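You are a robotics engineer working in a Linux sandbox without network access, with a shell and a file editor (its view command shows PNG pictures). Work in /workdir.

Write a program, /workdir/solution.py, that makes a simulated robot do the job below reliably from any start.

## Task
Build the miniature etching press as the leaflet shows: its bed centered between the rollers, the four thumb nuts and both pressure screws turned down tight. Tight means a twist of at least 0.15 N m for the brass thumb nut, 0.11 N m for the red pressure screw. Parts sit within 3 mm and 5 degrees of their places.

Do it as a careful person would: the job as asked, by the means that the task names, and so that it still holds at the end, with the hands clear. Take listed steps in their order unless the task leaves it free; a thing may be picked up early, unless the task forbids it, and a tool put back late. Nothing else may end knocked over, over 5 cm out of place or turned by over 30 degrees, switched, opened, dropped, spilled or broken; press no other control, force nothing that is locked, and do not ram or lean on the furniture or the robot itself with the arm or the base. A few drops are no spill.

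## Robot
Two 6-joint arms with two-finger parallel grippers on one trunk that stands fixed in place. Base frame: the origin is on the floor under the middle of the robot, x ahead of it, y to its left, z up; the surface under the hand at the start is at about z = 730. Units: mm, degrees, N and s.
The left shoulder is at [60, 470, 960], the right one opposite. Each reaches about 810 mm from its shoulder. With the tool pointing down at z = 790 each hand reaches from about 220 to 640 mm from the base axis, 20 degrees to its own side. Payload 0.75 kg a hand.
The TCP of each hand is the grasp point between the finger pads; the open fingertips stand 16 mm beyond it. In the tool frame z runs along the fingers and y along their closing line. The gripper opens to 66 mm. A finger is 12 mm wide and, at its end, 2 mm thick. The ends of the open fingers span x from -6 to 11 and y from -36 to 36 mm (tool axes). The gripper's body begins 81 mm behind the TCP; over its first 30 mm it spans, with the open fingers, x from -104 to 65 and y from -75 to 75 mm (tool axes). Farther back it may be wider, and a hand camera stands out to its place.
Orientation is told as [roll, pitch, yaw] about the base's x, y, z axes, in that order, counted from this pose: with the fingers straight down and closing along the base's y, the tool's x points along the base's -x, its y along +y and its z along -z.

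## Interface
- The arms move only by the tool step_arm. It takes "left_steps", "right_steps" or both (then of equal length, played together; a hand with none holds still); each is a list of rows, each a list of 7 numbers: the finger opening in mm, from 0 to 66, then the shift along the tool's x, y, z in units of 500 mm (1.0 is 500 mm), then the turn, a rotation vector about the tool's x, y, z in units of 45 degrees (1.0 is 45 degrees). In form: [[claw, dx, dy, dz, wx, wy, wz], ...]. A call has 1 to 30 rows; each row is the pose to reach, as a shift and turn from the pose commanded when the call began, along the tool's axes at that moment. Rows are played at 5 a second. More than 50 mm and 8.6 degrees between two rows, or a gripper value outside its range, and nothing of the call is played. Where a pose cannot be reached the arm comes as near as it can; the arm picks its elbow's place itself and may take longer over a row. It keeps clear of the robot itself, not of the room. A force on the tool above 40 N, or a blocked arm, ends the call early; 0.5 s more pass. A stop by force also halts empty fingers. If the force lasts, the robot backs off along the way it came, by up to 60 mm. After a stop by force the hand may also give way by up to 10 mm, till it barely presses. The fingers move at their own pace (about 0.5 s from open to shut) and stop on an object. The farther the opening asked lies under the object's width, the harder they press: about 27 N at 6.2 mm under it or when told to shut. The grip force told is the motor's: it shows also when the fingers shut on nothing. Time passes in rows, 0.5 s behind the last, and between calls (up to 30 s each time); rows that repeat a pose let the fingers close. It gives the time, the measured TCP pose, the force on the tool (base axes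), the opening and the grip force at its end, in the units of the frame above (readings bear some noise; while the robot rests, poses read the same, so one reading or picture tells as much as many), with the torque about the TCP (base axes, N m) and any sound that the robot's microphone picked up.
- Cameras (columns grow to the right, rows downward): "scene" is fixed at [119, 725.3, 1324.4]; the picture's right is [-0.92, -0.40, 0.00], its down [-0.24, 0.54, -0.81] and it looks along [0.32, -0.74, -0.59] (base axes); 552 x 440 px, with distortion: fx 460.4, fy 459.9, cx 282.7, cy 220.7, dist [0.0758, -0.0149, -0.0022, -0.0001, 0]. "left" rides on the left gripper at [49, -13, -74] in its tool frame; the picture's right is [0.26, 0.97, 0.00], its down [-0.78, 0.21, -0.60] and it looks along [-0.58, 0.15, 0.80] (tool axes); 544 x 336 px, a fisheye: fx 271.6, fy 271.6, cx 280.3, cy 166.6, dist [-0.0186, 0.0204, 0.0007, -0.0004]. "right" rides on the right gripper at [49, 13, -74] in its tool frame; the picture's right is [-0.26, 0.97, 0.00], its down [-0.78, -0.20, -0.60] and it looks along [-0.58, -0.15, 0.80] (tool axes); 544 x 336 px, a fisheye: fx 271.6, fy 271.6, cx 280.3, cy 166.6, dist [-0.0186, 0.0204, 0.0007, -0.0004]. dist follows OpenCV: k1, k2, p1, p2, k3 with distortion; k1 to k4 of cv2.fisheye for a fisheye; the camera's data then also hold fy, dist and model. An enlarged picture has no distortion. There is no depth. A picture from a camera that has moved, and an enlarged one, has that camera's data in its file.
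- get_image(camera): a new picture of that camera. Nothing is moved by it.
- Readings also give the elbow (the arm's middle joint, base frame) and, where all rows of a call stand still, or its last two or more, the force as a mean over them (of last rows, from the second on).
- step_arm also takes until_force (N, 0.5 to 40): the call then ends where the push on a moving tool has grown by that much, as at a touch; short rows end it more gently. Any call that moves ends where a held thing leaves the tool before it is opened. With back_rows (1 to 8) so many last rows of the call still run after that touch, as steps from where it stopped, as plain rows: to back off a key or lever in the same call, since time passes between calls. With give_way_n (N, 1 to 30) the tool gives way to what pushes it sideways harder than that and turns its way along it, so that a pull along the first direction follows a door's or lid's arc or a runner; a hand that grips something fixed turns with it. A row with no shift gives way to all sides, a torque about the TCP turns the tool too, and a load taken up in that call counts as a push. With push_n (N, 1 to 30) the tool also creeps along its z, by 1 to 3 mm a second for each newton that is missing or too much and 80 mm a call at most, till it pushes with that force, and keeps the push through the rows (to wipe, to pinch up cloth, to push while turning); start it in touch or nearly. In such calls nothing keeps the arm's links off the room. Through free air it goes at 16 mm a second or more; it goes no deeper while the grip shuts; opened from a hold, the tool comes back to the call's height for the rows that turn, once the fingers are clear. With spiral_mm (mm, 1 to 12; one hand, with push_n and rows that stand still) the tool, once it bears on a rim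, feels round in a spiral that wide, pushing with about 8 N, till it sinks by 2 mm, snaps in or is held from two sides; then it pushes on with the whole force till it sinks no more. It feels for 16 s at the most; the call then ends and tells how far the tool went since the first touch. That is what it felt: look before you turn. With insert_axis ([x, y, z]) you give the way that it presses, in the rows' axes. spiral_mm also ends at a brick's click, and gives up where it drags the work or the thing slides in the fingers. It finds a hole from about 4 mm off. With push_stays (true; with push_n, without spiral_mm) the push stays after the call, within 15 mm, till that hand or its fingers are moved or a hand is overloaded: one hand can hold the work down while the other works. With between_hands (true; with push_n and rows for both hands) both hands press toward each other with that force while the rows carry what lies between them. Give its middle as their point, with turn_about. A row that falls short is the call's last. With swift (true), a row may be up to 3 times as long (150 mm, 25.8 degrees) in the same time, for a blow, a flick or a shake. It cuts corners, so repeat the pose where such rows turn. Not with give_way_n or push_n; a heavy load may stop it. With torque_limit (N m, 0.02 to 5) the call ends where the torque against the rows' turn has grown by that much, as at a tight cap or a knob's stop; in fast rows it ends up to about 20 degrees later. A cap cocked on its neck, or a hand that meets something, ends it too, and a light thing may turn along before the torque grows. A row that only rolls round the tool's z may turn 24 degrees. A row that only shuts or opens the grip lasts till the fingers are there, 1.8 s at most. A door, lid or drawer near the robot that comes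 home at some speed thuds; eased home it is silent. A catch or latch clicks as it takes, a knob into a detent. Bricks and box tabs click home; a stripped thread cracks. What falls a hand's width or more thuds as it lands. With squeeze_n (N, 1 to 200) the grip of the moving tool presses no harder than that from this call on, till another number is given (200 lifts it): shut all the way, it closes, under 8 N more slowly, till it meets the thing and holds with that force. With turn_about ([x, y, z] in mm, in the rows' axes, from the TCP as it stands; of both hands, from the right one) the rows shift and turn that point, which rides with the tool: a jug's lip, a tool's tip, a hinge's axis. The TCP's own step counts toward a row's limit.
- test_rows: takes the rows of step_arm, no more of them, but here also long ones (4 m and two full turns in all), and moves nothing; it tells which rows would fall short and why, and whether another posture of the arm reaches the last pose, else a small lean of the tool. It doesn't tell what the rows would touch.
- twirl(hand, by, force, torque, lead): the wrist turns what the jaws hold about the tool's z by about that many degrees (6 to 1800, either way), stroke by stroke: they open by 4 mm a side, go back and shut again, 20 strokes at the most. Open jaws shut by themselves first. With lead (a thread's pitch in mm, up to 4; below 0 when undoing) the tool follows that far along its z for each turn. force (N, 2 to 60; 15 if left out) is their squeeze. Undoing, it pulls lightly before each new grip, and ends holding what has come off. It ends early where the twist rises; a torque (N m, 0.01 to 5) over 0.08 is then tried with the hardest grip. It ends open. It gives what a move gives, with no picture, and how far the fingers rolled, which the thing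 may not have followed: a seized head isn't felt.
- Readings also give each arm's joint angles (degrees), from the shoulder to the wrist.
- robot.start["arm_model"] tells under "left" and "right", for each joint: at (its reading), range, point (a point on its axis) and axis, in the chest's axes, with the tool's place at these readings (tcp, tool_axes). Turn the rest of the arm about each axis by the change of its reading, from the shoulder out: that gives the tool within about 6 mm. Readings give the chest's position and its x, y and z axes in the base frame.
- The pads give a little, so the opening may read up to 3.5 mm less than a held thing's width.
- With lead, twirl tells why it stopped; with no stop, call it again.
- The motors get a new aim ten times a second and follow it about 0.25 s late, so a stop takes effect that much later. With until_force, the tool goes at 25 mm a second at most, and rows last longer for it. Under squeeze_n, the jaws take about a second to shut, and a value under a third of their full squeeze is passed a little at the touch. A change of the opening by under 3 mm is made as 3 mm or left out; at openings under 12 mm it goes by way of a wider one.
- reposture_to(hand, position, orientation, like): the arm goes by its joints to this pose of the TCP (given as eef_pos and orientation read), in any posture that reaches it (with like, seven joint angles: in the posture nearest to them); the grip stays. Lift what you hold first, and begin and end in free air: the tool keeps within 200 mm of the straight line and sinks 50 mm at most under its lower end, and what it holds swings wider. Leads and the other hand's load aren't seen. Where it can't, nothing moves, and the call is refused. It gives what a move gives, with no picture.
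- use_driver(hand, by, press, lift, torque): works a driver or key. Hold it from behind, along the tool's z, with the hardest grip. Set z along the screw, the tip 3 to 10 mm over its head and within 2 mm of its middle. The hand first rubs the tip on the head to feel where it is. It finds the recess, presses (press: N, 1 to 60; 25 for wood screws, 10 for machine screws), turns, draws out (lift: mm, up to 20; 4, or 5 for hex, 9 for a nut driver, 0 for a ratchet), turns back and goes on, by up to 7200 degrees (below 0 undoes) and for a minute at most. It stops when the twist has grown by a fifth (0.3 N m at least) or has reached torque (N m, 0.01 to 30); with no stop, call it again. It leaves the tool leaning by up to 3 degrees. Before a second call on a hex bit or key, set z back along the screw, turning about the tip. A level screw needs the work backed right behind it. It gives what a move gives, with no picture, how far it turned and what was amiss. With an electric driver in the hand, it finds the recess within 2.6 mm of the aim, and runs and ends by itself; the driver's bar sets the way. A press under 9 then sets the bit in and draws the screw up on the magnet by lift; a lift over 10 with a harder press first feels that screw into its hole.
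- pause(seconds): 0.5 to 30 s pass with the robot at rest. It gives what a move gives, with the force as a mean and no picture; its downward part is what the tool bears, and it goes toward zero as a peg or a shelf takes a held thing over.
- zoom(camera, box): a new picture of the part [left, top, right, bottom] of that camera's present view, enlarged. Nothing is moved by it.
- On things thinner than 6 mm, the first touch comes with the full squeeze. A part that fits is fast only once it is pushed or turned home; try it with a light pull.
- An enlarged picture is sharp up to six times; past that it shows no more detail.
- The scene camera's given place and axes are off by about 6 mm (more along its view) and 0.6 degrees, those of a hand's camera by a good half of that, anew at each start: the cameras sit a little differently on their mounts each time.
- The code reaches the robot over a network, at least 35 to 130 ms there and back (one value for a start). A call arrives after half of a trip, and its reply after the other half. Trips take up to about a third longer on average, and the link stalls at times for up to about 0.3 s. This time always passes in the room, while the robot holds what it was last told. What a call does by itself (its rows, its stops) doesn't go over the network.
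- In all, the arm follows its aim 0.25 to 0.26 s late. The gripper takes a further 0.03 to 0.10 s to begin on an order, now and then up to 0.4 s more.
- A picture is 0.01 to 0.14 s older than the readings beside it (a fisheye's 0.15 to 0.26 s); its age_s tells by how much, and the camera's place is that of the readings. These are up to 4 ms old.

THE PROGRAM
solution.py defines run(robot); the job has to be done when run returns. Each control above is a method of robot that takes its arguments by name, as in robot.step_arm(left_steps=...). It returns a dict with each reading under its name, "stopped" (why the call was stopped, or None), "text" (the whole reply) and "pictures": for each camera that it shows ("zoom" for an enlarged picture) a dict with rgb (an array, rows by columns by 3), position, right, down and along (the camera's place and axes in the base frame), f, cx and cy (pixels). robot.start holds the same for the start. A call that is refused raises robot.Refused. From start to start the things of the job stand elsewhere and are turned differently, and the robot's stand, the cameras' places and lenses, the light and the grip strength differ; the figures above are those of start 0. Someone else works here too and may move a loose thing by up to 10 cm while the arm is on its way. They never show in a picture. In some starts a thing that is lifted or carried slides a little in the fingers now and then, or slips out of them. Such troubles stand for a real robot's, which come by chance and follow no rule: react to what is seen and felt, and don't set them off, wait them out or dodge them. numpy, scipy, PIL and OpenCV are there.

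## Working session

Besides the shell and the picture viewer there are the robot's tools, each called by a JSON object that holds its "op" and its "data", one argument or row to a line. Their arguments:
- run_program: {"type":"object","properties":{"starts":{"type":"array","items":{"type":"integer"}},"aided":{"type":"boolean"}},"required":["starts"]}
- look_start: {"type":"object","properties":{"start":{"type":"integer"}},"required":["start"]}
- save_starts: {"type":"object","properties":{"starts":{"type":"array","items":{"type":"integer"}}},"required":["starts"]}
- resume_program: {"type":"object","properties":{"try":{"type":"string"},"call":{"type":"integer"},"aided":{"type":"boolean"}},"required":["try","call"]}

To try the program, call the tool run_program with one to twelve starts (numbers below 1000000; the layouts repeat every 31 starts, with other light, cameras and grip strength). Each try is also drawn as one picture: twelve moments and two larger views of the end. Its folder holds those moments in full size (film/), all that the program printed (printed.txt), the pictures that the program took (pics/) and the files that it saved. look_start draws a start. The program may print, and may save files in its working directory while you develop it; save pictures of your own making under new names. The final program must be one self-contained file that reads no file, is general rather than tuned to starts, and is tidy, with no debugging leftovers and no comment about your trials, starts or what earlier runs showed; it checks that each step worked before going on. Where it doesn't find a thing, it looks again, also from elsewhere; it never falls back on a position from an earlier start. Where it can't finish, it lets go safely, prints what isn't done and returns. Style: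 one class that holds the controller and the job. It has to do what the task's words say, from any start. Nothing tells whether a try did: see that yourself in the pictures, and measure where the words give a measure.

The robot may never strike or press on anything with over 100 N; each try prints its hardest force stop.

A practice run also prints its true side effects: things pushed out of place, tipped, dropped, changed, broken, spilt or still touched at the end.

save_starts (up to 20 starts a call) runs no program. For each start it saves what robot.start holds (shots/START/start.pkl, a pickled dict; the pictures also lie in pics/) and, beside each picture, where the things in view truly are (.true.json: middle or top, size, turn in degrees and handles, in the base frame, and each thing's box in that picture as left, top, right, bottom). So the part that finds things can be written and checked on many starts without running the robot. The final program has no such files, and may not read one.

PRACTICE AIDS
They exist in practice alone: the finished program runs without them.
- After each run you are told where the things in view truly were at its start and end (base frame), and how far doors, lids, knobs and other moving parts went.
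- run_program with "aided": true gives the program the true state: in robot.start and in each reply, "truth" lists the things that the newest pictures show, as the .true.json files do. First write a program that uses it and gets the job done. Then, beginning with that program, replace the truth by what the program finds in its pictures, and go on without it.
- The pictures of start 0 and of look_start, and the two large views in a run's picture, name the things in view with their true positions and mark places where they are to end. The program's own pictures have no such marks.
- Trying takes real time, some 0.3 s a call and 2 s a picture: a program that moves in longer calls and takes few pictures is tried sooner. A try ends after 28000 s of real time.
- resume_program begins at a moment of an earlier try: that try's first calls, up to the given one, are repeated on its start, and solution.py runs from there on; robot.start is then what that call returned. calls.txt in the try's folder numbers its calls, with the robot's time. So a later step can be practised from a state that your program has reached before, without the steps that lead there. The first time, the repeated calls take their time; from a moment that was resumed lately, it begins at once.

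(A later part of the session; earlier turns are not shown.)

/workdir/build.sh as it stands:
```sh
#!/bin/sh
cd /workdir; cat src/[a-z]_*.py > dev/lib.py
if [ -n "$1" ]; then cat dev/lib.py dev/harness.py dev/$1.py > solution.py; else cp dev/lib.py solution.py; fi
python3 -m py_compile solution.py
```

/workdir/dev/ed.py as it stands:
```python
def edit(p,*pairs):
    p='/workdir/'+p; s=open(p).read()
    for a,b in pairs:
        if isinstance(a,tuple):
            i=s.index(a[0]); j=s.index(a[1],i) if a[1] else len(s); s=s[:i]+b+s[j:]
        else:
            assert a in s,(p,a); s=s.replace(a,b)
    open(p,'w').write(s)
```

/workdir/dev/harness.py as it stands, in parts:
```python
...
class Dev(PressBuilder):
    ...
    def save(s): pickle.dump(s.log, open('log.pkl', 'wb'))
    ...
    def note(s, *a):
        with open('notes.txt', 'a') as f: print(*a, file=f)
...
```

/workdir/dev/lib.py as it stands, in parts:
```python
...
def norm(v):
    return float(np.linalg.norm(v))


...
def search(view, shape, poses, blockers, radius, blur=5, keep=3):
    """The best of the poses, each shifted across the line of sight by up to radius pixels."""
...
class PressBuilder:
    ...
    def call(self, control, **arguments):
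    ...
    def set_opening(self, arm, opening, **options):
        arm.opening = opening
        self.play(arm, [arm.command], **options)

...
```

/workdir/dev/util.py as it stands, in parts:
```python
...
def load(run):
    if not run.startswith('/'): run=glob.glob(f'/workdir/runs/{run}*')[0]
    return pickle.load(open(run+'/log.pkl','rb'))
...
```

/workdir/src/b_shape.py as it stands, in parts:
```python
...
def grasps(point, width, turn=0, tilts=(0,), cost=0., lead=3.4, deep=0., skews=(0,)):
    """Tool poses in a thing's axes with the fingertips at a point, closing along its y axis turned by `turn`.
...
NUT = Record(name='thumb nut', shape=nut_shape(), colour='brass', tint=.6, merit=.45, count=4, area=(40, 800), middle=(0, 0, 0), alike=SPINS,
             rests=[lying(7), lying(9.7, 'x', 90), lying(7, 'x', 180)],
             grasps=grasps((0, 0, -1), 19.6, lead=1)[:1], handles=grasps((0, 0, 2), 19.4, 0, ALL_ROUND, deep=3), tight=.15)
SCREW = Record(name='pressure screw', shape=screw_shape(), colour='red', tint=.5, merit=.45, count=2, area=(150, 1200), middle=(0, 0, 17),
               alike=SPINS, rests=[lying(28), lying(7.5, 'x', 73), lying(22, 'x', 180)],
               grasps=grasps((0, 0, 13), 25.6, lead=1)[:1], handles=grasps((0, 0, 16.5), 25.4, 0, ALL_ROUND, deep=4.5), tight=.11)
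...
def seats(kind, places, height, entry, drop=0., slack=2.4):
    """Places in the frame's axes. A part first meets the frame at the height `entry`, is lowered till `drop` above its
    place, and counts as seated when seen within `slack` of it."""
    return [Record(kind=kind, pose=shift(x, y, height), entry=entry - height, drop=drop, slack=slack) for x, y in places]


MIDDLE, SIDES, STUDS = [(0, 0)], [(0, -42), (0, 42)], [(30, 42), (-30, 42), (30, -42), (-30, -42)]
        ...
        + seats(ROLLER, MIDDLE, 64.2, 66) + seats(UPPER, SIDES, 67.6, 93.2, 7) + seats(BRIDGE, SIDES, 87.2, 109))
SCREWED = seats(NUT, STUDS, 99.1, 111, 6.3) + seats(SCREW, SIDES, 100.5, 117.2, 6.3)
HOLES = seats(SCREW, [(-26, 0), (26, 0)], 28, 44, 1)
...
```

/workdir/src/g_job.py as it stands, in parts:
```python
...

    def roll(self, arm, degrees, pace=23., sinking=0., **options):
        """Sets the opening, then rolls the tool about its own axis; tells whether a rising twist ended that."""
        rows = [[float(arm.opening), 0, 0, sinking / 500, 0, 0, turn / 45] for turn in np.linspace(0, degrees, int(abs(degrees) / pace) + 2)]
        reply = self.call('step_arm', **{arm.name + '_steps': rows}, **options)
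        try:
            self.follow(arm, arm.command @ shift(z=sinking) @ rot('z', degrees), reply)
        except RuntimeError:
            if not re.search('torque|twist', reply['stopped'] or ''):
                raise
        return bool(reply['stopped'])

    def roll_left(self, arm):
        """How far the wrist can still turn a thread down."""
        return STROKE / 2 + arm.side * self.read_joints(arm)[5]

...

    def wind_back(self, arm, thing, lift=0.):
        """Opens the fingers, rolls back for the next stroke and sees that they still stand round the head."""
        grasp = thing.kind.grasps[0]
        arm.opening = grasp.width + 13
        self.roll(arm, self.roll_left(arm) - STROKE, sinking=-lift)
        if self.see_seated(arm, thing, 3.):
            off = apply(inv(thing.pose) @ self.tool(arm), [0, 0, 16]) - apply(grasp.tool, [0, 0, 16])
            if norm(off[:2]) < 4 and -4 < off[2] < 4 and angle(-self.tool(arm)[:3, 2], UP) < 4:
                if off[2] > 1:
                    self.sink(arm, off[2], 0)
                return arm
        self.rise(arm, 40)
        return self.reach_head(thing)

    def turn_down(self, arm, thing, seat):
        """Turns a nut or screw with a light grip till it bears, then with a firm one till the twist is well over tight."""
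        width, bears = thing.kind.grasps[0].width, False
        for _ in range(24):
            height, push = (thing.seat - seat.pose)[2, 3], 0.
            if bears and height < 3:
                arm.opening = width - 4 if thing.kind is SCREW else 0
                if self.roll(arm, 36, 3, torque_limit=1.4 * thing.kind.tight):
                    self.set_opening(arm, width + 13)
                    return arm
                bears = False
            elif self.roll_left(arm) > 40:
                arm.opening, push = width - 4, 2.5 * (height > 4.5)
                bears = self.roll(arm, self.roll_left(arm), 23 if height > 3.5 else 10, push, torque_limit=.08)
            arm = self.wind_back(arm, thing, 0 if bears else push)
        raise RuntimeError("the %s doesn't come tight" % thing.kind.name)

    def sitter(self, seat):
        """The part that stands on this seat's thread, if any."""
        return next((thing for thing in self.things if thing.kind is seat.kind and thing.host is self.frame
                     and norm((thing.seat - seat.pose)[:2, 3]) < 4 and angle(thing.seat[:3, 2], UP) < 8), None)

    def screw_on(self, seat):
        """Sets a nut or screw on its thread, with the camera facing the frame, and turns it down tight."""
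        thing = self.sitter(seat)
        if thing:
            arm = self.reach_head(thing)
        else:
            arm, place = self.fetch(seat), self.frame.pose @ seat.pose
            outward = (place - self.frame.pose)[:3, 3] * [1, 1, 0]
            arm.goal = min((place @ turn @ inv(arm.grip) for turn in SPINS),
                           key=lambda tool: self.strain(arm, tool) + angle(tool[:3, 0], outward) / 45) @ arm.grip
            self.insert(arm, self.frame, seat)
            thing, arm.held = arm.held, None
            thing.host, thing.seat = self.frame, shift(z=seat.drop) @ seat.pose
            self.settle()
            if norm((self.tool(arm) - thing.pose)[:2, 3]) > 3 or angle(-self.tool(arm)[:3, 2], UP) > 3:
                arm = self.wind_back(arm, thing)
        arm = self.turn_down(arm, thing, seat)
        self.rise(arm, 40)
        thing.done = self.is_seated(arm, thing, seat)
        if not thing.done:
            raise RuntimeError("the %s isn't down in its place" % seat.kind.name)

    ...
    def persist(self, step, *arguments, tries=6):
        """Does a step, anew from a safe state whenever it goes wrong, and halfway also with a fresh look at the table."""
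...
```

{"op": "resume_program", "data": {
  "try": "028_start5",
  "call": 490
}}

```text
start 5: the program ran to its end; ended at 779 s after 104 calls; force stops 0; side effects: none; picture: runs/033_start5/film.png
truly, at the start (base frame, mm): handwheel roller middle [513.0, -127.0, 755.0], turned -85.0 degrees; miniature press bed middle [485.0, 263.0, 734.0], turned -87.0 degrees; plain steel roller middle [580.0, -111.0, 755.0], turned -85.0 degrees; brass lower bearing middle [320.0, 248.0, 739.0], turned -75.0 degrees; black upper bearing middle [315.0, 191.0, 741.0], turned 168.0 degrees; press bridge middle [462.0, 406.0, 736.0], turned -91.0 degrees; brass lower bearing middle [716.0, 293.0, 739.0], turned -24.0 degrees; black upper bearing middle [268.0, 264.0, 741.0], turned 30.0 degrees; press bridge middle [573.0, 346.0, 736.0], turned 120.0 degrees; brass thumb nut middle [363.0, -53.0, 737.0], turned -129.0 degrees; brass thumb nut middle [283.0, -79.0, 737.0], turned -77.0 degrees; red pressure screw middle [434.0, -236.0, 758.0], turned -99.0 degrees; brass thumb nut middle [324.0, -166.0, 737.0], turned -5.0 degrees; brass thumb nut middle [366.0, -112.0, 737.0], turned -97.0 degrees; red pressure screw middle [426.0, -288.0, 758.0], turned -99.0 degrees; screw block middle [430.0, -262.0, 741.0], turned -99.0 degrees
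truly, at the end (base frame, mm): handwheel roller middle [313.0, 31.0, 760.0], turned -86.0 degrees; miniature press bed middle [309.0, 42.0, 777.0], turned -86.0 degrees; plain steel roller middle [313.0, 41.0, 794.0], turned -86.0 degrees; brass lower bearing middle [315.0, 0.0, 757.0], turned -86.0 degrees; black upper bearing middle [309.0, 84.0, 797.0], turned -86.0 degrees; press bridge middle [314.0, 0.0, 818.0], turned -86.0 degrees; brass lower bearing middle [309.0, 83.0, 757.0], turned -86.0 degrees; black upper bearing middle [315.0, 0.0, 797.0], turned 94.0 degrees; press bridge middle [309.0, 84.0, 818.0], turned 94.0 degrees; brass thumb nut middle [363.0, -53.0, 737.0], turned -129.0 degrees; brass thumb nut middle [283.0, -79.0, 737.0], turned -77.0 degrees; red pressure screw middle [434.0, -236.0, 758.0], turned -99.0 degrees; brass thumb nut middle [285.0, -3.0, 830.0], turned 58.0 degrees; brass thumb nut middle [366.0, -112.0, 737.0], turned -97.0 degrees; red pressure screw middle [426.0, -288.0, 758.0], turned -99.0 degrees; miniature press frame middle [312.0, 41.0, 782.0], turned -86.0 degrees
574 once more: the rows must be a list of 1 to 30 entries
592 once more: the rows must be a list of 1 to 30 entries
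gave up the rows must be a list of 1 to 30 entries
```

```bash
cd /workdir; grep -v "absorb\|see frame\|see thumb" runs/033_start5/notes.txt | cut -c1-230
```

```text
490 -- take right thumb nut [ 323.12 -168.66  737.  ] cost 0.0 tilt 0 t 611.6
498 hop err [-2.37  0.04  0.87] [-0.09 -0.14 -0.35] droop [ 0.21  0.13  0.81  0.15  0.33 -0.25]
500 hop err [-0.09  0.7  -1.23] [ 0.1  -0.03  0.08] droop [ 0.28  0.26  0.75  0.06  0.24 -0.07]
503 sink 10.1 short -0.9 moved [  0.57   0.63 -11.  ] F [-2.1, -2.3, 3.8]
505 rise 40 [ 1.52 -0.56 41.66]
506 held thumb nut s0.73 n357 change [ 0.05 -0.07 -0.79 -0.18  0.37  0.  ] pos [ 2.1  -0.07 14.66] w 18.8
506 -- insert right thumb nut [-30.  -42.   99.1] t 632.2
510 held thumb nut s0.72 n353 change [ 0.07 -0.05 -0.18 -0.28 -0.05  0.  ] pos [ 2.03 -0.12 14.84] w 18.8
512 hop err [-2.43  3.36  1.09] [ 0.03 -0.72 -0.2 ] droop [ 0.41  0.32  0.42 -0.04 -0.06  0.22]
513 held thumb nut s0.72 n354 change [-0.03  0.    0.05 -0.04 -0.01  0.  ] pos [ 2.06 -0.12 14.79] w 18.8
515 hop err [ 1.5  -0.39 -0.52] [ 0.06  0.03 -0.08] droop [ 0.34  0.38  0.37 -0.07 -0.05  0.13]
516 hop err [ 0.4   0.31 -0.43] [ 0.07  0.12 -0.07] droop [ 0.34  0.48  0.21 -0.11  0.06  0.1 ]
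517 held thumb nut s0.72 n353 change [ 0.01 -0.   -0.02  0.02 -0.   -0.  ] pos [ 2.05 -0.12 14.81] w 18.8
519 sink 6.6 short -1.0 moved [-0.34 -0.49 -7.62] F [-1.8, -2.3, 2.5]
522 sink 0.6 short 0.5 moved [-0.   0.  -0.1] F [1.7, 1.7, 8.0]
522 inserted [-0.07  0.03  6.82 -0.22  0.11  0.  ]
523 roll 151 op 16 (23, np.float64(2.5)) 0.08 t 655 tip [-29.99 -43.35 100.47] left 1 F [-0.7, -1.8, 10.8] Mz 0.14 w 18.6 15.3 
524 roll -299 op 33 ()  t 658 tip [-28.7  -42.85  98.51] left 298 F [-2.4, -5.3, 0.7] Mz -0.12 w 32.5 0.0 
525 see_seated True thumb nut [-29.84 -41.79 106.03] tilt 0.7
526 rise 40 [ 0.63 -0.75 40.68]
531 see_seated True thumb nut [-29.81 -42.35 106.1 ] tilt 0.4
533 hop err [-0.27  3.37  1.13] [-0.03 -0.64 -0.21] droop [ 0.18  0.57 -0.05  0.03  0.24 -0.04]
535 see_seated True thumb nut [-29.46 -41.88 105.61] tilt 0.1
536 hop err [-1.81  0.72  1.12] [-0.02 -0.06  0.22] droop [ 0.3   0.48 -0.02  0.04  0.26  0.21]
538 see_seated True thumb nut [-29.42 -41.81 105.78] tilt 0.2
539 hop err [-0.16  0.14  0.6 ] [-0.01 -0.01  0.01] droop [ 0.31  0.46 -0.05  0.05  0.31  0.22]
541 see_seated True thumb nut [-29.5  -41.86 105.7 ] tilt 0.2
542 sink 11.9 short -0.6 moved [ -0.17  -0.24 -12.53] F [0.0, 1.5, 2.7]
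543 roll 150 op 16 (23, np.float64(2.5)) 0.08 t 684 tip [-29.3  -43.49 102.77] left 1 F [1.0, 2.4, 10.3] Mz 0.19 w 18.6 14.8 
544 roll -299 op 33 ()  t 688 tip [-28.43 -43.19  99.28] left 299 F [1.0, 2.1, 1.7] Mz -0.09 w 32.5 0.1 
545 see_seated True thumb nut [-29.48 -41.42 105.86] tilt 0.3
546 rise 40 [ 0.35 -0.4  40.82]
551 see_seated True thumb nut [-29.46 -41.98 106.06] tilt 0.3
553 hop err [-1.4   3.89  1.31] [ 0.13 -0.55 -0.1 ] droop [ 0.35  0.61 -0.17 -0.08  0.39  0.28]
555 NOT SEEN thumb nut s0.28 n423 t0.73 b0.00 [ 0.07  0.17 -0.13  0.3  -0.07 -0.  ]
555 see_seated True thumb nut [-29.23 -41.18 107.04] tilt 0.3
556 hop err [ 0.69 -0.3  -0.9 ] [ 0.01 -0.17 -0.1 ] droop [ 0.3   0.58  0.01 -0.08  0.15  0.17]
558 NOT SEEN thumb nut s0.31 n426 t0.66 b0.00 [ 0.17  0.04 -0.08 -0.17 -0.12 -0.  ]
558 see_seated True thumb nut [-29.34 -41.73 105.52] tilt 0.8
559 sink 11.7 short 0.3 moved [ -0.45  -0.75 -11.44] F [-0.3, 1.1, 2.7]
560 roll 157 op 16 (23, np.float64(2.5)) 0.08 t 709 tip [-29.41 -42.25 104.09] left 1 F [0.4, 1.5, 11.1] Mz 0.11 w 19.1 18.6 
561 roll -299 op 33 ()  t 712 tip [-28.68 -42.69 101.81] left 298 F [0.4, 1.7, 1.9] Mz -0.12 w 33.1 0.0 
562 NOT SEEN thumb nut s0.38 n427 t0.82 b0.02 [-0.02  0.25 -0.38 -0.08 -0.23  0.  ]
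562 see_seated True thumb nut [-29.26 -40.97 105.51] tilt 0.3
563 roll 298 op 16 (23, np.float64(2.5)) 0.08 t 718 tip [-29.64 -41.58 100.99] left 2 F [-1.7, -4.9, 1.5] Mz 0.06 w 19.1 18.9 
564 roll -298 op 33 ()  t 721 tip [-29.98 -43.21 100.18] left 298 F [-2.2, -3.2, 0.0] Mz -0.13 w 33.1 0.0 
565 see_seated True thumb nut [-29.38 -41.63 104.55] tilt 0.2
566 roll 298 op 16 (23, np.float64(2.5)) 0.08 t 727 tip [-29.45 -42.54  99.47] left 2 F [-1.4, -1.1, 0.5] Mz 0.16 w 18.6 15.4 
567 roll -298 op 33 ()  t 730 tip [-29.52 -43.85  99.28] left 299 F [-2.2, -3.1, -0.2] Mz -0.07 w 32.5 0.0 
568 see_seated True thumb nut [-29.69 -41.99 103.69] tilt 0.3
569 roll 299 op 16 (23, np.float64(2.5)) 0.08 t 736 tip [-29.44 -43.22  98.75] left 1 F [-0.3, 1.9, 2.7] Mz 0.18 w 18.6 15.9 
570 roll -299 op 33 ()  t 740 tip [-29.16 -44.    98.47] left 299 F [-0.7, -1.5, 0.1] Mz -0.1 w 32.5 0.1 
571 NOT SEEN thumb nut s0.27 n428 t0.68 b0.00 [ 0.19  0.09 -0.02  0.58  0.04 -0.  ]
571 see_seated True thumb nut [-29.1  -41.91 103.09] tilt 0.6
572 roll 299 op 16 (23, np.float64(0.0)) 0.08 t 745 tip [-29.73 -41.92  98.46] left 2 F [-1.9, -3.4, 0.0] Mz 0.11 w 18.3 14.9 
573 roll -298 op 33 ()  t 749 tip [-29.66 -43.    98.08] left 298 F [-1.1, 0.1, -0.5] Mz -0.11 w 32.5 0.0 
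574 see_seated True thumb nut [-29.43 -41.89 102.08] tilt 0.5
574 !!!! FAILED Refused('the rows must be a list of 1 to 30 entries') t 749.0 ['screw_on', 'turn_down', 'roll', 'roll', 'call', 'call', 'call', '_answer']
577 rise 52 [ 0.4  -0.18 53.47]
581 see_seated True thumb nut [-29.59 -42.12 102.31] tilt 0.1
583 hop err [-1.44  3.34  1.53] [-0.06 -0.57 -0.32] droop [ 0.31  0.48  0.04 -0.02  0.31 -0.  ]
585 see_seated True thumb nut [-29.33 -41.78 102.08] tilt 0.8
586 hop err [0.06 0.17 0.23] [-0.08 -0.08  0.03] droop [ 0.29  0.45  0.06  0.02  0.27 -0.02]
588 see_seated True thumb nut [-29.51 -41.77 101.78] tilt 1.5
589 sink 11.6 short -0.2 moved [  0.03   0.23 -11.86] F [1.3, 0.3, 3.4]
590 roll 144 op 16 (10, np.float64(0.0)) 0.08 t 774 tip [-29.61 -42.9   99.56] left 1 F [-2.0, -3.7, 6.5] Mz 0.13 w 18.6 17.1 
591 roll -299 op 33 ()  t 778 tip [-28.83 -42.87  97.45] left 299 F [-2.9, -4.1, 0.9] Mz -0.13 w 32.5 0.0 
592 see_seated True thumb nut [-29.01 -42.08 101.81] tilt 0.1
592 !!!! FAILED Refused('the rows must be a list of 1 to 30 entries') t 778.5 ['screw_on', 'turn_down', 'roll', 'roll', 'call', 'call', 'call', '_answer']
```

```bash
cd /workdir; cat > /tmp/e.py <<'E'
exec(open('dev/ed.py').read())
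edit('src/b_shape.py',("seats(NUT, STUDS, 99.1, 111, 6.3) + seats(SCREW, SIDES, 100.5, 117.2, 6.3)","seats(NUT, STUDS, 99.1, 111, 7) + seats(SCREW, SIDES, 100.5, 117.2, 7)"))
edit('src/g_job.py',
 ("def wind_back(self, arm, thing, lift=0.):","def wind_back(self, arm, thing, seat, lift=0.):"),
 ("if norm(off[:2]) < 4 and -4 < off[2] < 4 and","if norm(off[:2]) < 4 and (seat.pose - thing.seat)[2, 3] - 4 < off[2] < 4 and"),
 ("2.5 * (height > 4.5)","1.2 * (height > 4.5)"),
 ("23 if height > 3.5 else 10","23 if height > 3 else 11"),
 ("arm = self.wind_back(arm, thing, 0 if bears else push)","arm = self.wind_back(arm, thing, seat, 0 if bears else push)"),
 ("                arm = self.wind_back(arm, thing)\n","                arm = self.wind_back(arm, thing, seat)\n"))
E
python3 /tmp/e.py; ./build.sh x15
```

```text
(no output)
```

{"op": "resume_program", "data": {
  "try": "028_start5",
  "call": 490
}}

```text
start 5: the program ran to its end; ended at 985 s after 170 calls; force stops 0; side effects: none; picture: runs/034_start5/film.png
truly, at the start (base frame, mm): handwheel roller middle [513.0, -127.0, 755.0], turned -85.0 degrees; miniature press bed middle [485.0, 263.0, 734.0], turned -87.0 degrees; plain steel roller middle [580.0, -111.0, 755.0], turned -85.0 degrees; brass lower bearing middle [320.0, 248.0, 739.0], turned -75.0 degrees; black upper bearing middle [315.0, 191.0, 741.0], turned 168.0 degrees; press bridge middle [462.0, 406.0, 736.0], turned -91.0 degrees; brass lower bearing middle [716.0, 293.0, 739.0], turned -24.0 degrees; black upper bearing middle [268.0, 264.0, 741.0], turned 30.0 degrees; press bridge middle [573.0, 346.0, 736.0], turned 120.0 degrees; brass thumb nut middle [363.0, -53.0, 737.0], turned -129.0 degrees; brass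 thumb nut middle [283.0, -79.0, 737.0], turned -77.0 degrees; red pressure screw middle [434.0, -236.0, 758.0], turned -99.0 degrees; brass thumb nut middle [324.0, -166.0, 737.0], turned -5.0 degrees; brass thumb nut middle [366.0, -112.0, 737.0], turned -97.0 degrees; red pressure screw middle [426.0, -288.0, 758.0], turned -99.0 degrees; screw block middle [430.0, -262.0, 741.0], turned -99.0 degrees
truly, at the end (base frame, mm): handwheel roller middle [313.0, 31.0, 760.0], turned -86.0 degrees; miniature press bed middle [309.0, 41.0, 777.0], turned -86.0 degrees; plain steel roller middle [313.0, 40.0, 794.0], turned -86.0 degrees; brass lower bearing middle [315.0, -1.0, 757.0], turned -86.0 degrees; black upper bearing middle [309.0, 83.0, 797.0], turned -86.0 degrees; press bridge middle [314.0, -1.0, 818.0], turned -86.0 degrees; brass lower bearing middle [309.0, 83.0, 757.0], turned -86.0 degrees; black upper bearing middle [315.0, -1.0, 797.0], turned 94.0 degrees; press bridge middle [309.0, 83.0, 818.0], turned 94.0 degrees; brass thumb nut middle [363.0, -53.0, 737.0], turned -129.0 degrees; brass thumb nut middle [283.0, -79.0, 737.0], turned -77.0 degrees; red pressure screw middle [435.0, -236.0, 758.0], turned -99.0 degrees; brass thumb nut middle [285.0, -3.0, 829.0], turned -1.0 degrees; brass thumb nut middle [345.0, 1.0, 829.0], turned -26.0 degrees; red pressure screw middle [314.0, -1.0, 831.0], turned -22.0 degrees; miniature press frame middle [312.0, 41.0, 782.0], turned -86.0 degrees
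```

```bash
cd /workdir; grep -v "absorb\|see frame\|see thumb\|see pressure\|NOT SEEN\|hop err\|roll -\|held " runs/034_start5/notes.txt | cut -c1-230 | sed 's/np.float64//'
```

```text
490 -- take right thumb nut [ 323.12 -168.66  737.  ] cost 0.0 tilt 0 t 611.6
502 sink 10.5 short 0.5 moved [  0.21   0.41 -10.02] F [-1.9, -1.5, 2.8]
504 rise 40 [ 1.14 -0.71 40.1 ]
505 -- insert right thumb nut [-30.  -42.   99.1] t 631.3
516 sink 6.8 short -0.9 moved [ 0.65  0.32 -7.62] F [1.1, 2.1, 3.4]
516 sink 0.0 short 0.0 moved [0. 0. 0.] F [1.1, 2.1, 3.4]
516 inserted [-0.01 -0.45  7.03 -0.06 -0.01  0.  ]
517 roll 151 op 16 (23, (1.2)) 0.08 t 649 tip [-30.08 -42.81 105.76] left 1 F [-0.9, -1.2, 6.9] Mz 0.13 w 19.1 17.7 
519 see_seated True thumb nut [-30.05 -41.73 105.75] tilt 0.4
520 roll 299 op 16 (23, (1.2)) 0.08 t 659 tip [-30.15 -41.54 102.55] left 1 F [-1.4, -2.2, 0.0] Mz 0.07 w 18.6 15.5 
522 see_seated True thumb nut [-30.05 -41.94 105.12] tilt 0.7
523 roll 299 op 16 (23, (1.2)) 0.08 t 669 tip [-30.28 -42.42 101.76] left 1 F [0.4, 1.8, 1.4] Mz 0.13 w 18.3 15.4 
525 see_seated True thumb nut [-29.93 -42.33 104.37] tilt 0.7
526 roll 299 op 16 (23, (1.2)) 0.08 t 678 tip [-29.95 -43.29 101.15] left 1 F [1.7, 3.9, 4.7] Mz 0.07 w 18.6 14.4 
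528 see_seated True thumb nut [-30.12 -41.91 103.52] tilt 0.5
529 roll 299 op 16 (23, (0.0)) 0.08 t 688 tip [-30.03 -42.75 100.34] left 1 F [-0.9, 0.1, 0.4] Mz 0.13 w 18.3 14.4 
531 see_seated True thumb nut [-30.24 -42.71 102.81] tilt 0.7
532 roll 298 op 16 (23, (0.0)) 0.08 t 697 tip [-30.04 -43.2  100.15] left 1 F [0.4, 0.7, 1.3] Mz 0.12 w 18.6 15.5 
534 see_seated True thumb nut [-29.89 -42.31 102.01] tilt 0.6
535 roll 299 op 16 (11, (0.0)) 0.08 t 713 tip [-30.22 -43.39  99.72] left 1 F [0.9, 0.8, 0.0] Mz 0.13 w 18.6 15.2 
537 see_seated True thumb nut [-30.61 -42.14 101.1 ] tilt 0.6
538 roll 299 op 16 (11, (0.0)) 0.08 t 727 tip [-30.57 -41.74  99.55] left 17 F [0.3, 1.0, 0.8] Mz -0.18 w 18.6 14.8 stopped in row 29 (right hand): the torque grew by the amount asked; the commanded pose is now the measu
540 see_seated True thumb nut [-29.88 -42.36 100.39] tilt 0.8
541 roll 36 op 0 (3,) 0.21 t 733 tip [-29.68 -42.45 100.06] left 296 F [1.5, 4.5, 0.7] Mz 0.01 w 18.3 33.6 stopped in row 4 (right hand): the torque grew by the amount asked; the commanded pose is now the measured one
543 rise 40 [ 0.3  -0.16 47.07]
545 see_seated True thumb nut [-30.14 -43.24 100.71] tilt 0.5
seated thumb nut 2.037200504438768 0.46942571631885976 [-0.09 -1.25  1.61  0.41  0.24 -0.  ]
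545 ==== MARK screw_on thumb nut t 736.4
545 -- take right thumb nut [ 366.78 -118.27  737.  ] cost 0.0 tilt 0 t 736.4
556 sink 12.3 short -0.5 moved [ -0.33  -0.15 -12.78] F [-3.7, -2.7, 3.1]
558 rise 40 [ 1.7  -0.78 42.37]
559 -- insert right thumb nut [ 30.  -42.   99.1] t 758.5
573 sink 6.7 short -0.7 moved [-1.06  0.37 -7.35] F [0.0, 0.8, 3.7]
573 sink 0.2 short 0.2 moved [0. 0. 0.] F [0.0, 0.8, 3.7]
573 inserted [-0.56  0.25  7.25 -0.2   0.3   0.  ]
574 roll 218 op 16 (23, (1.2)) 0.08 t 781 tip [ 29.03 -41.39 102.57] left 0 F [-1.9, -1.0, 2.0] Mz 0.1 w 18.3 14.5 
576 see_seated True thumb nut [ 29.23 -41.46 105.42] tilt 0.6
577 roll 299 op 16 (23, (1.2)) 0.08 t 790 tip [ 29.02 -43.24  99.19] left 1 F [-1.4, -0.6, 3.3] Mz 0.15 w 18.6 15.3 
579 see_seated True thumb nut [ 29.35 -41.4  104.81] tilt 0.8
580 roll 299 op 16 (23, (1.2)) 0.08 t 798 tip [ 29.03 -43.27  99.09] left 1 F [-1.7, -1.3, 1.9] Mz 0.11 w 18.6 15.1 
582 see_seated True thumb nut [ 29.35 -41.5  103.88] tilt 0.9
583 roll 299 op 16 (23, (1.2)) 0.08 t 807 tip [ 28.88 -43.36  96.78] left 1 F [-2.6, -3.0, 1.2] Mz 0.09 w 18.6 15.8 
585 see_seated True thumb nut [ 29.34 -41.4  103.07] tilt 0.8
586 roll 299 op 16 (23, (0.0)) 0.08 t 817 tip [ 28.92 -43.05  96.49] left 1 F [-3.7, -4.1, -0.9] Mz 0.15 w 18.6 15.5 
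588 see_seated True thumb nut [ 29.14 -41.59 102.57] tilt 0.8
589 roll 299 op 16 (23, (0.0)) 0.08 t 827 tip [ 28.89 -44.13  95.16] left 1 F [2.8, 6.6, 0.5] Mz 0.13 w 18.6 16.0 
591 see_seated True thumb nut [ 28.9  -42.14 101.82] tilt 0.8
592 roll 299 op 16 (11, (0.0)) 0.08 t 842 tip [ 29.07 -43.37  95.38] left 1 F [-1.1, -0.7, 0.6] Mz 0.13 w 18.6 15.8 
594 see_seated True thumb nut [ 29.59 -41.79 101.5 ] tilt 0.9
595 roll 298 op 16 (11, (0.0)) 0.08 t 854 tip [ 30.36 -43.01  95.12] left 68 F [-5.2, -7.6, -0.2] Mz -0.2 w 18.6 15.0 stopped in row 24 (right hand): the torque grew by the amount asked; the commanded pose is now the mea
597 see_seated True thumb nut [ 29.58 -42.19 100.28] tilt 0.9
598 roll 36 op 0 (3,) 0.21 t 861 tip [ 29.29 -41.85  95.11] left 281 F [0.4, 1.7, 0.8] Mz -0.26 w 18.0 33.0 stopped in row 10 (right hand): the torque grew by the amount asked; the commanded pose is now the measured one
600 rise 40 [ 0.66  0.   49.  ]
602 see_seated True thumb nut [ 30.12 -43.61  98.3 ] tilt 0.9
seated thumb nut 1.8011037581242229 0.9417436462361554 [ 0.42 -1.56 -0.8  -0.94 -0.09  0.  ]
602 ==== MARK screw_on thumb nut t 864.9
602 -- take right pressure screw [ 426.13 -291.27  758.  ] cost 0.0 tilt 0 t 864.9
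613 sink 13.5 short -0.5 moved [  0.7  -0.3 -14. ] F [0.1, 1.3, 3.7]
615 rise 40 [ 0.15 -0.09 40.  ]
616 -- insert right pressure screw [  0.  -42.  100.5] t 886.1
630 sink 6.2 short -0.6 moved [-0.35  0.59 -6.74] F [0.3, 0.9, 3.1]
631 sink 5.1 short 0.1 moved [-0.04 -0.08 -4.99] F [0.4, 1.1, 3.1]
631 inserted [-0.91  0.49  7.14 -0.    0.41 -0.  ]
632 roll 184 op 22 (23, (1.2)) 0.08 t 909 tip [ -1.21 -43.37 119.66] left 1 F [-1.5, -2.8, 7.2] Mz 0.17 w 24.9 15.0 
634 see_seated True pressure screw [ -0.83 -40.85 108.07] tilt 0.6
635 roll 299 op 22 (23, (1.2)) 0.08 t 918 tip [ -1.35 -39.76 117.3 ] left 2 F [0.2, 2.6, 0.2] Mz 0.12 w 24.6 15.6 
637 see_seated True pressure screw [ -1.18 -41.74 107.24] tilt 1.1
638 roll 298 op 22 (23, (1.2)) 0.08 t 927 tip [ -1.4  -41.8  116.58] left 1 F [0.2, 0.4, 2.9] Mz 0.14 w 24.6 15.9 
640 see_seated True pressure screw [ -1.32 -41.9  106.22] tilt 1.3
641 roll 299 op 22 (23, (1.2)) 0.08 t 935 tip [ -1.47 -41.36 116.09] left 1 F [0.7, 1.3, 0.0] Mz 0.1 w 24.9 15.7 
643 see_seated True pressure screw [ -0.91 -41.63 105.37] tilt 1.8
644 roll 299 op 22 (23, (1.2)) 0.08 t 944 tip [ -1.24 -42.4  115.48] left 1 F [-2.0, -0.7, -0.3] Mz 0.18 w 24.9 15.4 
646 see_seated True pressure screw [ -0.54 -41.94 104.86] tilt 2.0
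647 roll 299 op 22 (23, (0.0)) 0.08 t 954 tip [ -1.41 -41.58 115.27] left 2 F [-3.6, -4.5, 0.6] Mz 0.09 w 24.6 15.7 
649 see_seated True pressure screw [ -0.74 -41.6  104.16] tilt 1.6
650 roll 298 op 22 (23, (0.0)) 0.08 t 962 tip [ -1.29 -41.79 114.29] left 1 F [1.0, 2.6, -0.2] Mz 0.13 w 24.6 15.9 
652 see_seated True pressure screw [ -1.12 -41.74 103.06] tilt 1.8
653 roll 299 op 22 (11, (0.0)) 0.08 t 973 tip [ -0.76 -41.06 114.68] left 112 F [2.0, 4.2, 1.3] Mz -0.23 w 24.6 15.3 stopped in row 20 (right hand): the torque grew by the amount asked; the commanded pose is now the meas
655 see_seated True pressure screw [ -1.37 -41.46 102.03] tilt 1.0
656 roll 36 op 22 (3,) 0.154 t 981 tip [ -0.74 -41.07 114.1 ] left 281 F [2.0, 3.9, 1.0] Mz -0.28 w 24.6 15.8 stopped in row 10 (right hand): the torque grew by the amount asked; the commanded pose is now the measured one
658 rise 40 [-0.92 -0.56 47.23]
660 see_seated True pressure screw [ -0.58 -42.51 102.4 ] tilt 1.0
seated pressure screw 2.0480008755672743 0.9815109385586738 [-0.45 -0.63  1.9  -0.47 -0.86  0.  ]
660 ==== MARK screw_on pressure screw t 984.7
```

```bash
cd /workdir; cat > /tmp/e.py <<'E'
exec(open('dev/ed.py').read())
edit('src/b_shape.py',("seats(NUT, STUDS, 99.1, 111, 7) + seats(SCREW, SIDES, 100.5, 117.2, 7)","seats(NUT, STUDS, 99.1, 111, 7, 3.2) + seats(SCREW, SIDES, 101, 117.2, 6.5, 3.2)"))
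edit('src/g_job.py',
 (('    def roll(self','        try:'),'''    def roll(self, arm, degrees, pace=23., sinking=0., rest=0, **options):
        """Sets the opening, then rolls the tool about its own axis; tells whether a rising twist ended that."""
        turns = np.r_[np.linspace(0, degrees, int(abs(degrees) / pace) + 2), [degrees] * rest]
        rows = [[float(arm.opening), 0, 0, sinking / 500, 0, 0, turn / 45] for turn in turns]
        reply = self.call('step_arm', **{arm.name + '_steps': rows}, **options)
'''),
 ("if not re.search('torque|twist', reply['stopped'] or ''):","if 'torque grew' not in (reply['stopped'] or ''):"),
 (('    def turn_down','    def sitter'),'''    def twist_by(self, arm, degrees):
        """Rolls on a little and gives the torque against that, the wrist's own friction included."""
        self.roll(arm, degrees, 4, rest=4)
        return self.reading[arm.name + '_moment'][2]

    def tighten(self, arm, kind, opening):
        """Grips a head that bears and turns till the twist is well over tight; lets go without turning back."""
        idle = np.mean([self.twist_by(arm, 8) for _ in range(2)])
        arm.opening = opening
        tight = any(self.twist_by(arm, 10) - idle > 1.4 * kind.tight for _ in range(6))
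        self.set_opening(arm, kind.grasps[0].width + 13)
        return tight

    def turn_down(self, arm, thing, seat):
        """Turns a nut or screw down with a light grip till it bears, then tightens it."""
        light, bears = thing.kind.grasps[0].width - 4, False
        openings = iter([light] * (thing.kind is SCREW) + [0] * 3)
        for _ in range(20):
            height, push = (thing.seat - seat.pose)[2, 3], 0.
            if bears and height < 4:
                if self.tighten(arm, thing.kind, next(openings, 0)):
                    return arm
                bears = False
            elif self.roll_left(arm) > 40:
                arm.opening, push = light, 1.2 * (height > 5)
                bears = self.roll(arm, self.roll_left(arm), sinking=push, torque_limit=.08)
            arm = self.wind_back(arm, thing, seat, 0 if bears else push)
        raise RuntimeError("the %s doesn't come tight" % thing.kind.name)

'''))
open('dev/x16.py','w').write('''class D2(Dev):
    def tru(s,arm,tag):
        r=s.call('zoom',camera=arm.name,box=[200,100,360,260])
        s.note('TRUTH',tag,[(t.get('name'),t.get('middle'),t.get('turn') or t.get('turned') or t.get('yaw')) if 0 else {k:v for k,v in t.items() if k not in('box','size','name')} for t in r['truth'] if s.kind.name in t['name'] and t['middle'][2]>800])
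    def twist_by(s,arm,d):
        m=super().twist_by(arm,d); s.tru(arm,'%.2f'%m); return m
    def tighten(s,arm,kind,opening):
        s.kind=kind
        r=super().tighten(arm,kind,opening); s.tru(arm,'open')
        for op in (kind.grasps[0].width-2.5,opening):
            s.twist_by(arm,8); arm.opening=op
            for k in range(4): s.twist_by(arm,4)
            s.set_opening(arm,kind.grasps[0].width+13)
        return r
def run(robot):
    s=D2(robot,'034_start5/state_545')
    try:
        for seat in SCREWED[2],SCREWED[4]:
            s.persist(s.screw_on,seat,tries=2)
    except RuntimeError as e: print('gave up',e)
    finally: s.save()
''')
E
python3 /tmp/e.py; ./build.sh x16; python3 -c "
import json,glob; print(json.load(open(glob.glob('shots/5/pics/*right*.true.json')[0])))" | cut -c1-600
```

```text
{'time_s': 0.0, 'things': [{'name': 'handwheel roller', 'centre': [513.0, -127.0, 755.0], 'size': [128.0, 44.0, 44.0], 'yaw': -85.0, 'tilt': 9, 'foot_top_z': [730.0, 780.0], 'box': [262, 127, 349, 167]}, {'name': 'miniature press bed', 'centre': [485.0, 263.0, 734.0], 'size': [58.0, 190.0, 8.0], 'yaw': -87.0, 'tilt': 0, 'foot_top_z': [730.0, 738.0], 'box': [485, 18, 544, 107]}, {'name': 'plain steel roller', 'centre': [580.0, -111.0, 755.0], 'size': [108.0, 26.0, 26.0], 'yaw': -85.0, 'tilt': 9, 'foot_top_z': [740.0, 770.0], 'box': [292, 161, 356, 186]}, {'name': 'brass lower bearing', 'centre'
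```

{"op": "resume_program", "data": {
  "try": "034_start5",
  "call": 545,
  "aided": true
}}

```text
start 5: the program crashed; ended at 847 s after 53 calls; force stops 0; side effects: none; picture: runs/035_start5/film.png
truly, at the start (base frame, mm): handwheel roller middle [513.0, -127.0, 755.0], turned -85.0 degrees; miniature press bed middle [485.0, 263.0, 734.0], turned -87.0 degrees; plain steel roller middle [580.0, -111.0, 755.0], turned -85.0 degrees; brass lower bearing middle [320.0, 248.0, 739.0], turned -75.0 degrees; black upper bearing middle [315.0, 191.0, 741.0], turned 168.0 degrees; press bridge middle [462.0, 406.0, 736.0], turned -91.0 degrees; brass lower bearing middle [716.0, 293.0, 739.0], turned -24.0 degrees; black upper bearing middle [268.0, 264.0, 741.0], turned 30.0 degrees; press bridge middle [573.0, 346.0, 736.0], turned 120.0 degrees; brass thumb nut middle [363.0, -53.0, 737.0], turned -129.0 degrees; brass thumb nut middle [283.0, -79.0, 737.0], turned -77.0 degrees; red pressure screw middle [434.0, -236.0, 758.0], turned -99.0 degrees; brass thumb nut middle [324.0, -166.0, 737.0], turned -5.0 degrees; brass thumb nut middle [366.0, -112.0, 737.0], turned -97.0 degrees; red pressure screw middle [426.0, -288.0, 758.0], turned -99.0 degrees; screw block middle [430.0, -262.0, 741.0], turned -99.0 degrees
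truly, at the end (base frame, mm): handwheel roller middle [313.0, 31.0, 760.0], turned -86.0 degrees; miniature press bed middle [308.0, 41.0, 777.0], turned -86.0 degrees; plain steel roller middle [313.0, 41.0, 794.0], turned -86.0 degrees; brass lower bearing middle [315.0, -1.0, 757.0], turned -86.0 degrees; black upper bearing middle [309.0, 83.0, 797.0], turned -86.0 degrees; press bridge middle [314.0, 0.0, 818.0], turned -86.0 degrees; brass lower bearing middle [309.0, 83.0, 757.0], turned -86.0 degrees; black upper bearing middle [315.0, -1.0, 797.0], turned 94.0 degrees; press bridge middle [309.0, 83.0, 818.0], turned 94.0 degrees; brass thumb nut middle [363.0, -53.0, 737.0], turned -129.0 degrees; brass thumb nut middle [283.0, -79.0, 737.0], turned -77.0 degrees; red pressure screw middle [434.0, -236.0, 758.0], turned -99.0 degrees; brass thumb nut middle [285.0, -3.0, 829.0], turned -1.0 degrees; brass thumb nut middle [345.0, 1.0, 829.0], turned -26.0 degrees; miniature press frame middle [312.0, 41.0, 782.0], turned -86.0 degrees; roller rest middle [534.0, -117.0, 743.0], turned -85.0 degrees
Traceback (most recent call last):
  File "solution.py", line 1763, in run
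    s.persist(s.screw_on,seat,tries=2)
    ~~~~~~~~~^^^^^^^^^^^^^^^^^^^^^^^^^
  File "solution.py", line 1722, in persist
    r = super().persist(step, *a, **k); s.mark(step.__name__ + ' ' + (a[0].kind.name if a and hasattr(a[0], 'kind') else '')); return r
  File "solution.py", line 1610, in persist
    return step(*arguments)
  File "solution.py", line 1582, in screw_on
    arm = self.turn_down(arm, thing, seat)
  File "solution.py", line 1552, in turn_down
    if self.tighten(arm, thing.kind, next(openings, 0)):
       ~~~~~~~~~~~~^^^^^^^^^^^^^^^^^^^^^^^^^^^^^^^^^^^^
  File "solution.py", line 1753, in tighten
    r=super().tighten(arm,kind,opening); s.tru(arm,'open')
  File "solution.py", line 1539, in tighten
    idle = np.mean([self.twist_by(arm, 8) for _ in range(2)])
                    ~~~~~~~~~~~~~^^^^^^^^
  File "solution.py", line 1750, in twist_by
    m=super().twist_by(arm,d); s.tru(arm,'%.2f'%m); return m
                               ~~~~~^^^^^^^^^^^^^^
  File "solution.py", line 1748, in tru
    s.note('TRUTH',tag,[(t.get('name'),t.get('middle'),t.get('turn') or t.get('turned') or t.get('yaw')) if 0 else {k:v for k,v in t.items() if k not in('box','size','name')} for t in r['truth'] if s.kind.name in t['name'] and t['middle'][2]>800])
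                                                                                                                                                                                                                                   ~^^^^^^^^^^
KeyError: 'middle'
```

```bash
cd /workdir; grep  "roll [0-9]\|TRUTH\|see_seated\|FAILED\|SOUND" runs/035_start5/notes.txt | cut -c1-200 | sed 's/np.float64//'
```

```text
573 roll 218 op 16 () 0.08 t 777 tip [ 29.36 -44.09 102.92] left 1 F [3.2, 3.5, 10.0] Mz 0.15 w 18.6 14.5 
575 see_seated True thumb nut [ 29.31 -42.32 105.7 ] tilt 0.7
576 roll 299 op 16 () 0.08 t 786 tip [ 29.27 -42.33  99.14] left 1 F [-2.6, -3.8, 3.0] Mz 0.17 w 18.6 15.7 
578 see_seated True thumb nut [ 29.56 -41.56 104.89] tilt 0.8
579 roll 299 op 16 () 0.08 t 795 tip [ 29.35 -41.6   98.96] left 2 F [-1.0, -1.4, 1.0] Mz 0.08 w 18.6 14.4 
581 see_seated True thumb nut [ 29.51 -42.08 104.5 ] tilt 1.0
582 roll 298 op 16 () 0.08 t 805 tip [ 28.97 -43.2   97.42] left 1 F [1.8, 2.8, 2.0] Mz 0.16 w 18.6 15.2 
584 see_seated True thumb nut [ 29.7  -41.36 103.53] tilt 1.0
585 roll 299 op 16 () 0.08 t 814 tip [ 29.09 -42.81  96.92] left 2 F [1.6, 2.3, 0.5] Mz 0.08 w 18.6 15.1 
587 see_seated True thumb nut [ 29.73 -41.36 102.49] tilt 0.9
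588 roll 298 op 16 () 0.08 t 824 tip [ 29.16 -42.98  95.72] left 1 F [2.8, 4.0, -0.2] Mz 0.13 w 18.6 15.2 
590 see_seated True thumb nut [ 29.59 -41.75 101.72] tilt 1.0
591 roll 299 op 16 () 0.08 t 833 tip [ 29.36 -42.99  95.82] left 2 F [4.7, 7.8, 3.1] Mz 0.12 w 18.6 15.5 
593 see_seated True thumb nut [ 29.95 -41.7  100.91] tilt 0.9
594 roll 298 op 16 () 0.08 t 841 tip [ 30.62 -43.01  96.1 ] left 60 F [-4.6, -5.7, -0.5] Mz -0.13 w 18.8 16.6 stopped in row 13 (right hand): the torque grew by the amount asked; the commanded pose is
596 see_seated True thumb nut [ 29.11 -42.54 100.33] tilt 0.9
597 roll 8 op 33 (4,)  t 847 tip [ 30.94 -42.38  96.19] left 293 F [4.1, 5.0, -0.5] Mz 0.14 w 32.8 0.1 
```

```bash
cd /workdir; python3 - <<'E'
s=open('dev/x16.py').read()
i=s.index("        s.note('TRUTH'"); j=s.index("    def twist_by")
s=s[:i]+"        s.note('TRUTH',tag,[(t['centre'],t['yaw']) for t in r['truth'] if s.kind.name in t['name'] and t['centre'][2]>800])\n"+s[j:]
open('dev/x16.py','w').write(s)
E
./build.sh x16
```

```text
(no output)
```

{"op": "resume_program", "data": {
  "try": "034_start5",
  "call": 545,
  "aided": true
}}

```text
start 5: the program ran to its end; ended at 1043 s after 177 calls; force stops 0; side effects: none; picture: runs/036_start5/film.png
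truly, at the start (base frame, mm): handwheel roller middle [513.0, -127.0, 755.0], turned -85.0 degrees; miniature press bed middle [485.0, 263.0, 734.0], turned -87.0 degrees; plain steel roller middle [580.0, -111.0, 755.0], turned -85.0 degrees; brass lower bearing middle [320.0, 248.0, 739.0], turned -75.0 degrees; black upper bearing middle [315.0, 191.0, 741.0], turned 168.0 degrees; press bridge middle [462.0, 406.0, 736.0], turned -91.0 degrees; brass lower bearing middle [716.0, 293.0, 739.0], turned -24.0 degrees; black upper bearing middle [268.0, 264.0, 741.0], turned 30.0 degrees; press bridge middle [573.0, 346.0, 736.0], turned 120.0 degrees; brass thumb nut middle [363.0, -53.0, 737.0], turned -129.0 degrees; brass thumb nut middle [283.0, -79.0, 737.0], turned -77.0 degrees; red pressure screw middle [434.0, -236.0, 758.0], turned -99.0 degrees; brass thumb nut middle [324.0, -166.0, 737.0], turned -5.0 degrees; brass thumb nut middle [366.0, -112.0, 737.0], turned -97.0 degrees; red pressure screw middle [426.0, -288.0, 758.0], turned -99.0 degrees; screw block middle [430.0, -262.0, 741.0], turned -99.0 degrees
truly, at the end (base frame, mm): handwheel roller middle [313.0, 30.0, 760.0], turned -86.0 degrees; miniature press bed middle [309.0, 40.0, 777.0], turned -87.0 degrees; plain steel roller middle [313.0, 40.0, 794.0], turned -86.0 degrees; brass lower bearing middle [315.0, -2.0, 757.0], turned -86.0 degrees; black upper bearing middle [310.0, 82.0, 797.0], turned -87.0 degrees; press bridge middle [314.0, -2.0, 818.0], turned -87.0 degrees; brass lower bearing middle [310.0, 82.0, 757.0], turned -87.0 degrees; black upper bearing middle [315.0, -2.0, 797.0], turned 94.0 degrees; press bridge middle [310.0, 82.0, 818.0], turned 93.0 degrees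; brass thumb nut middle [363.0, -53.0, 737.0], turned -129.0 degrees; brass thumb nut middle [283.0, -79.0, 737.0], turned -77.0 degrees; brass thumb nut middle [285.0, -4.0, 829.0], turned -2.0 degrees; brass thumb nut middle [345.0, 0.0, 829.0], turned -33.0 degrees; red pressure screw middle [314.0, -2.0, 831.0], turned -25.0 degrees; miniature press frame middle [312.0, 40.0, 782.0], turned -87.0 degrees; roller rest middle [534.0, -117.0, 743.0], turned -85.0 degrees
```

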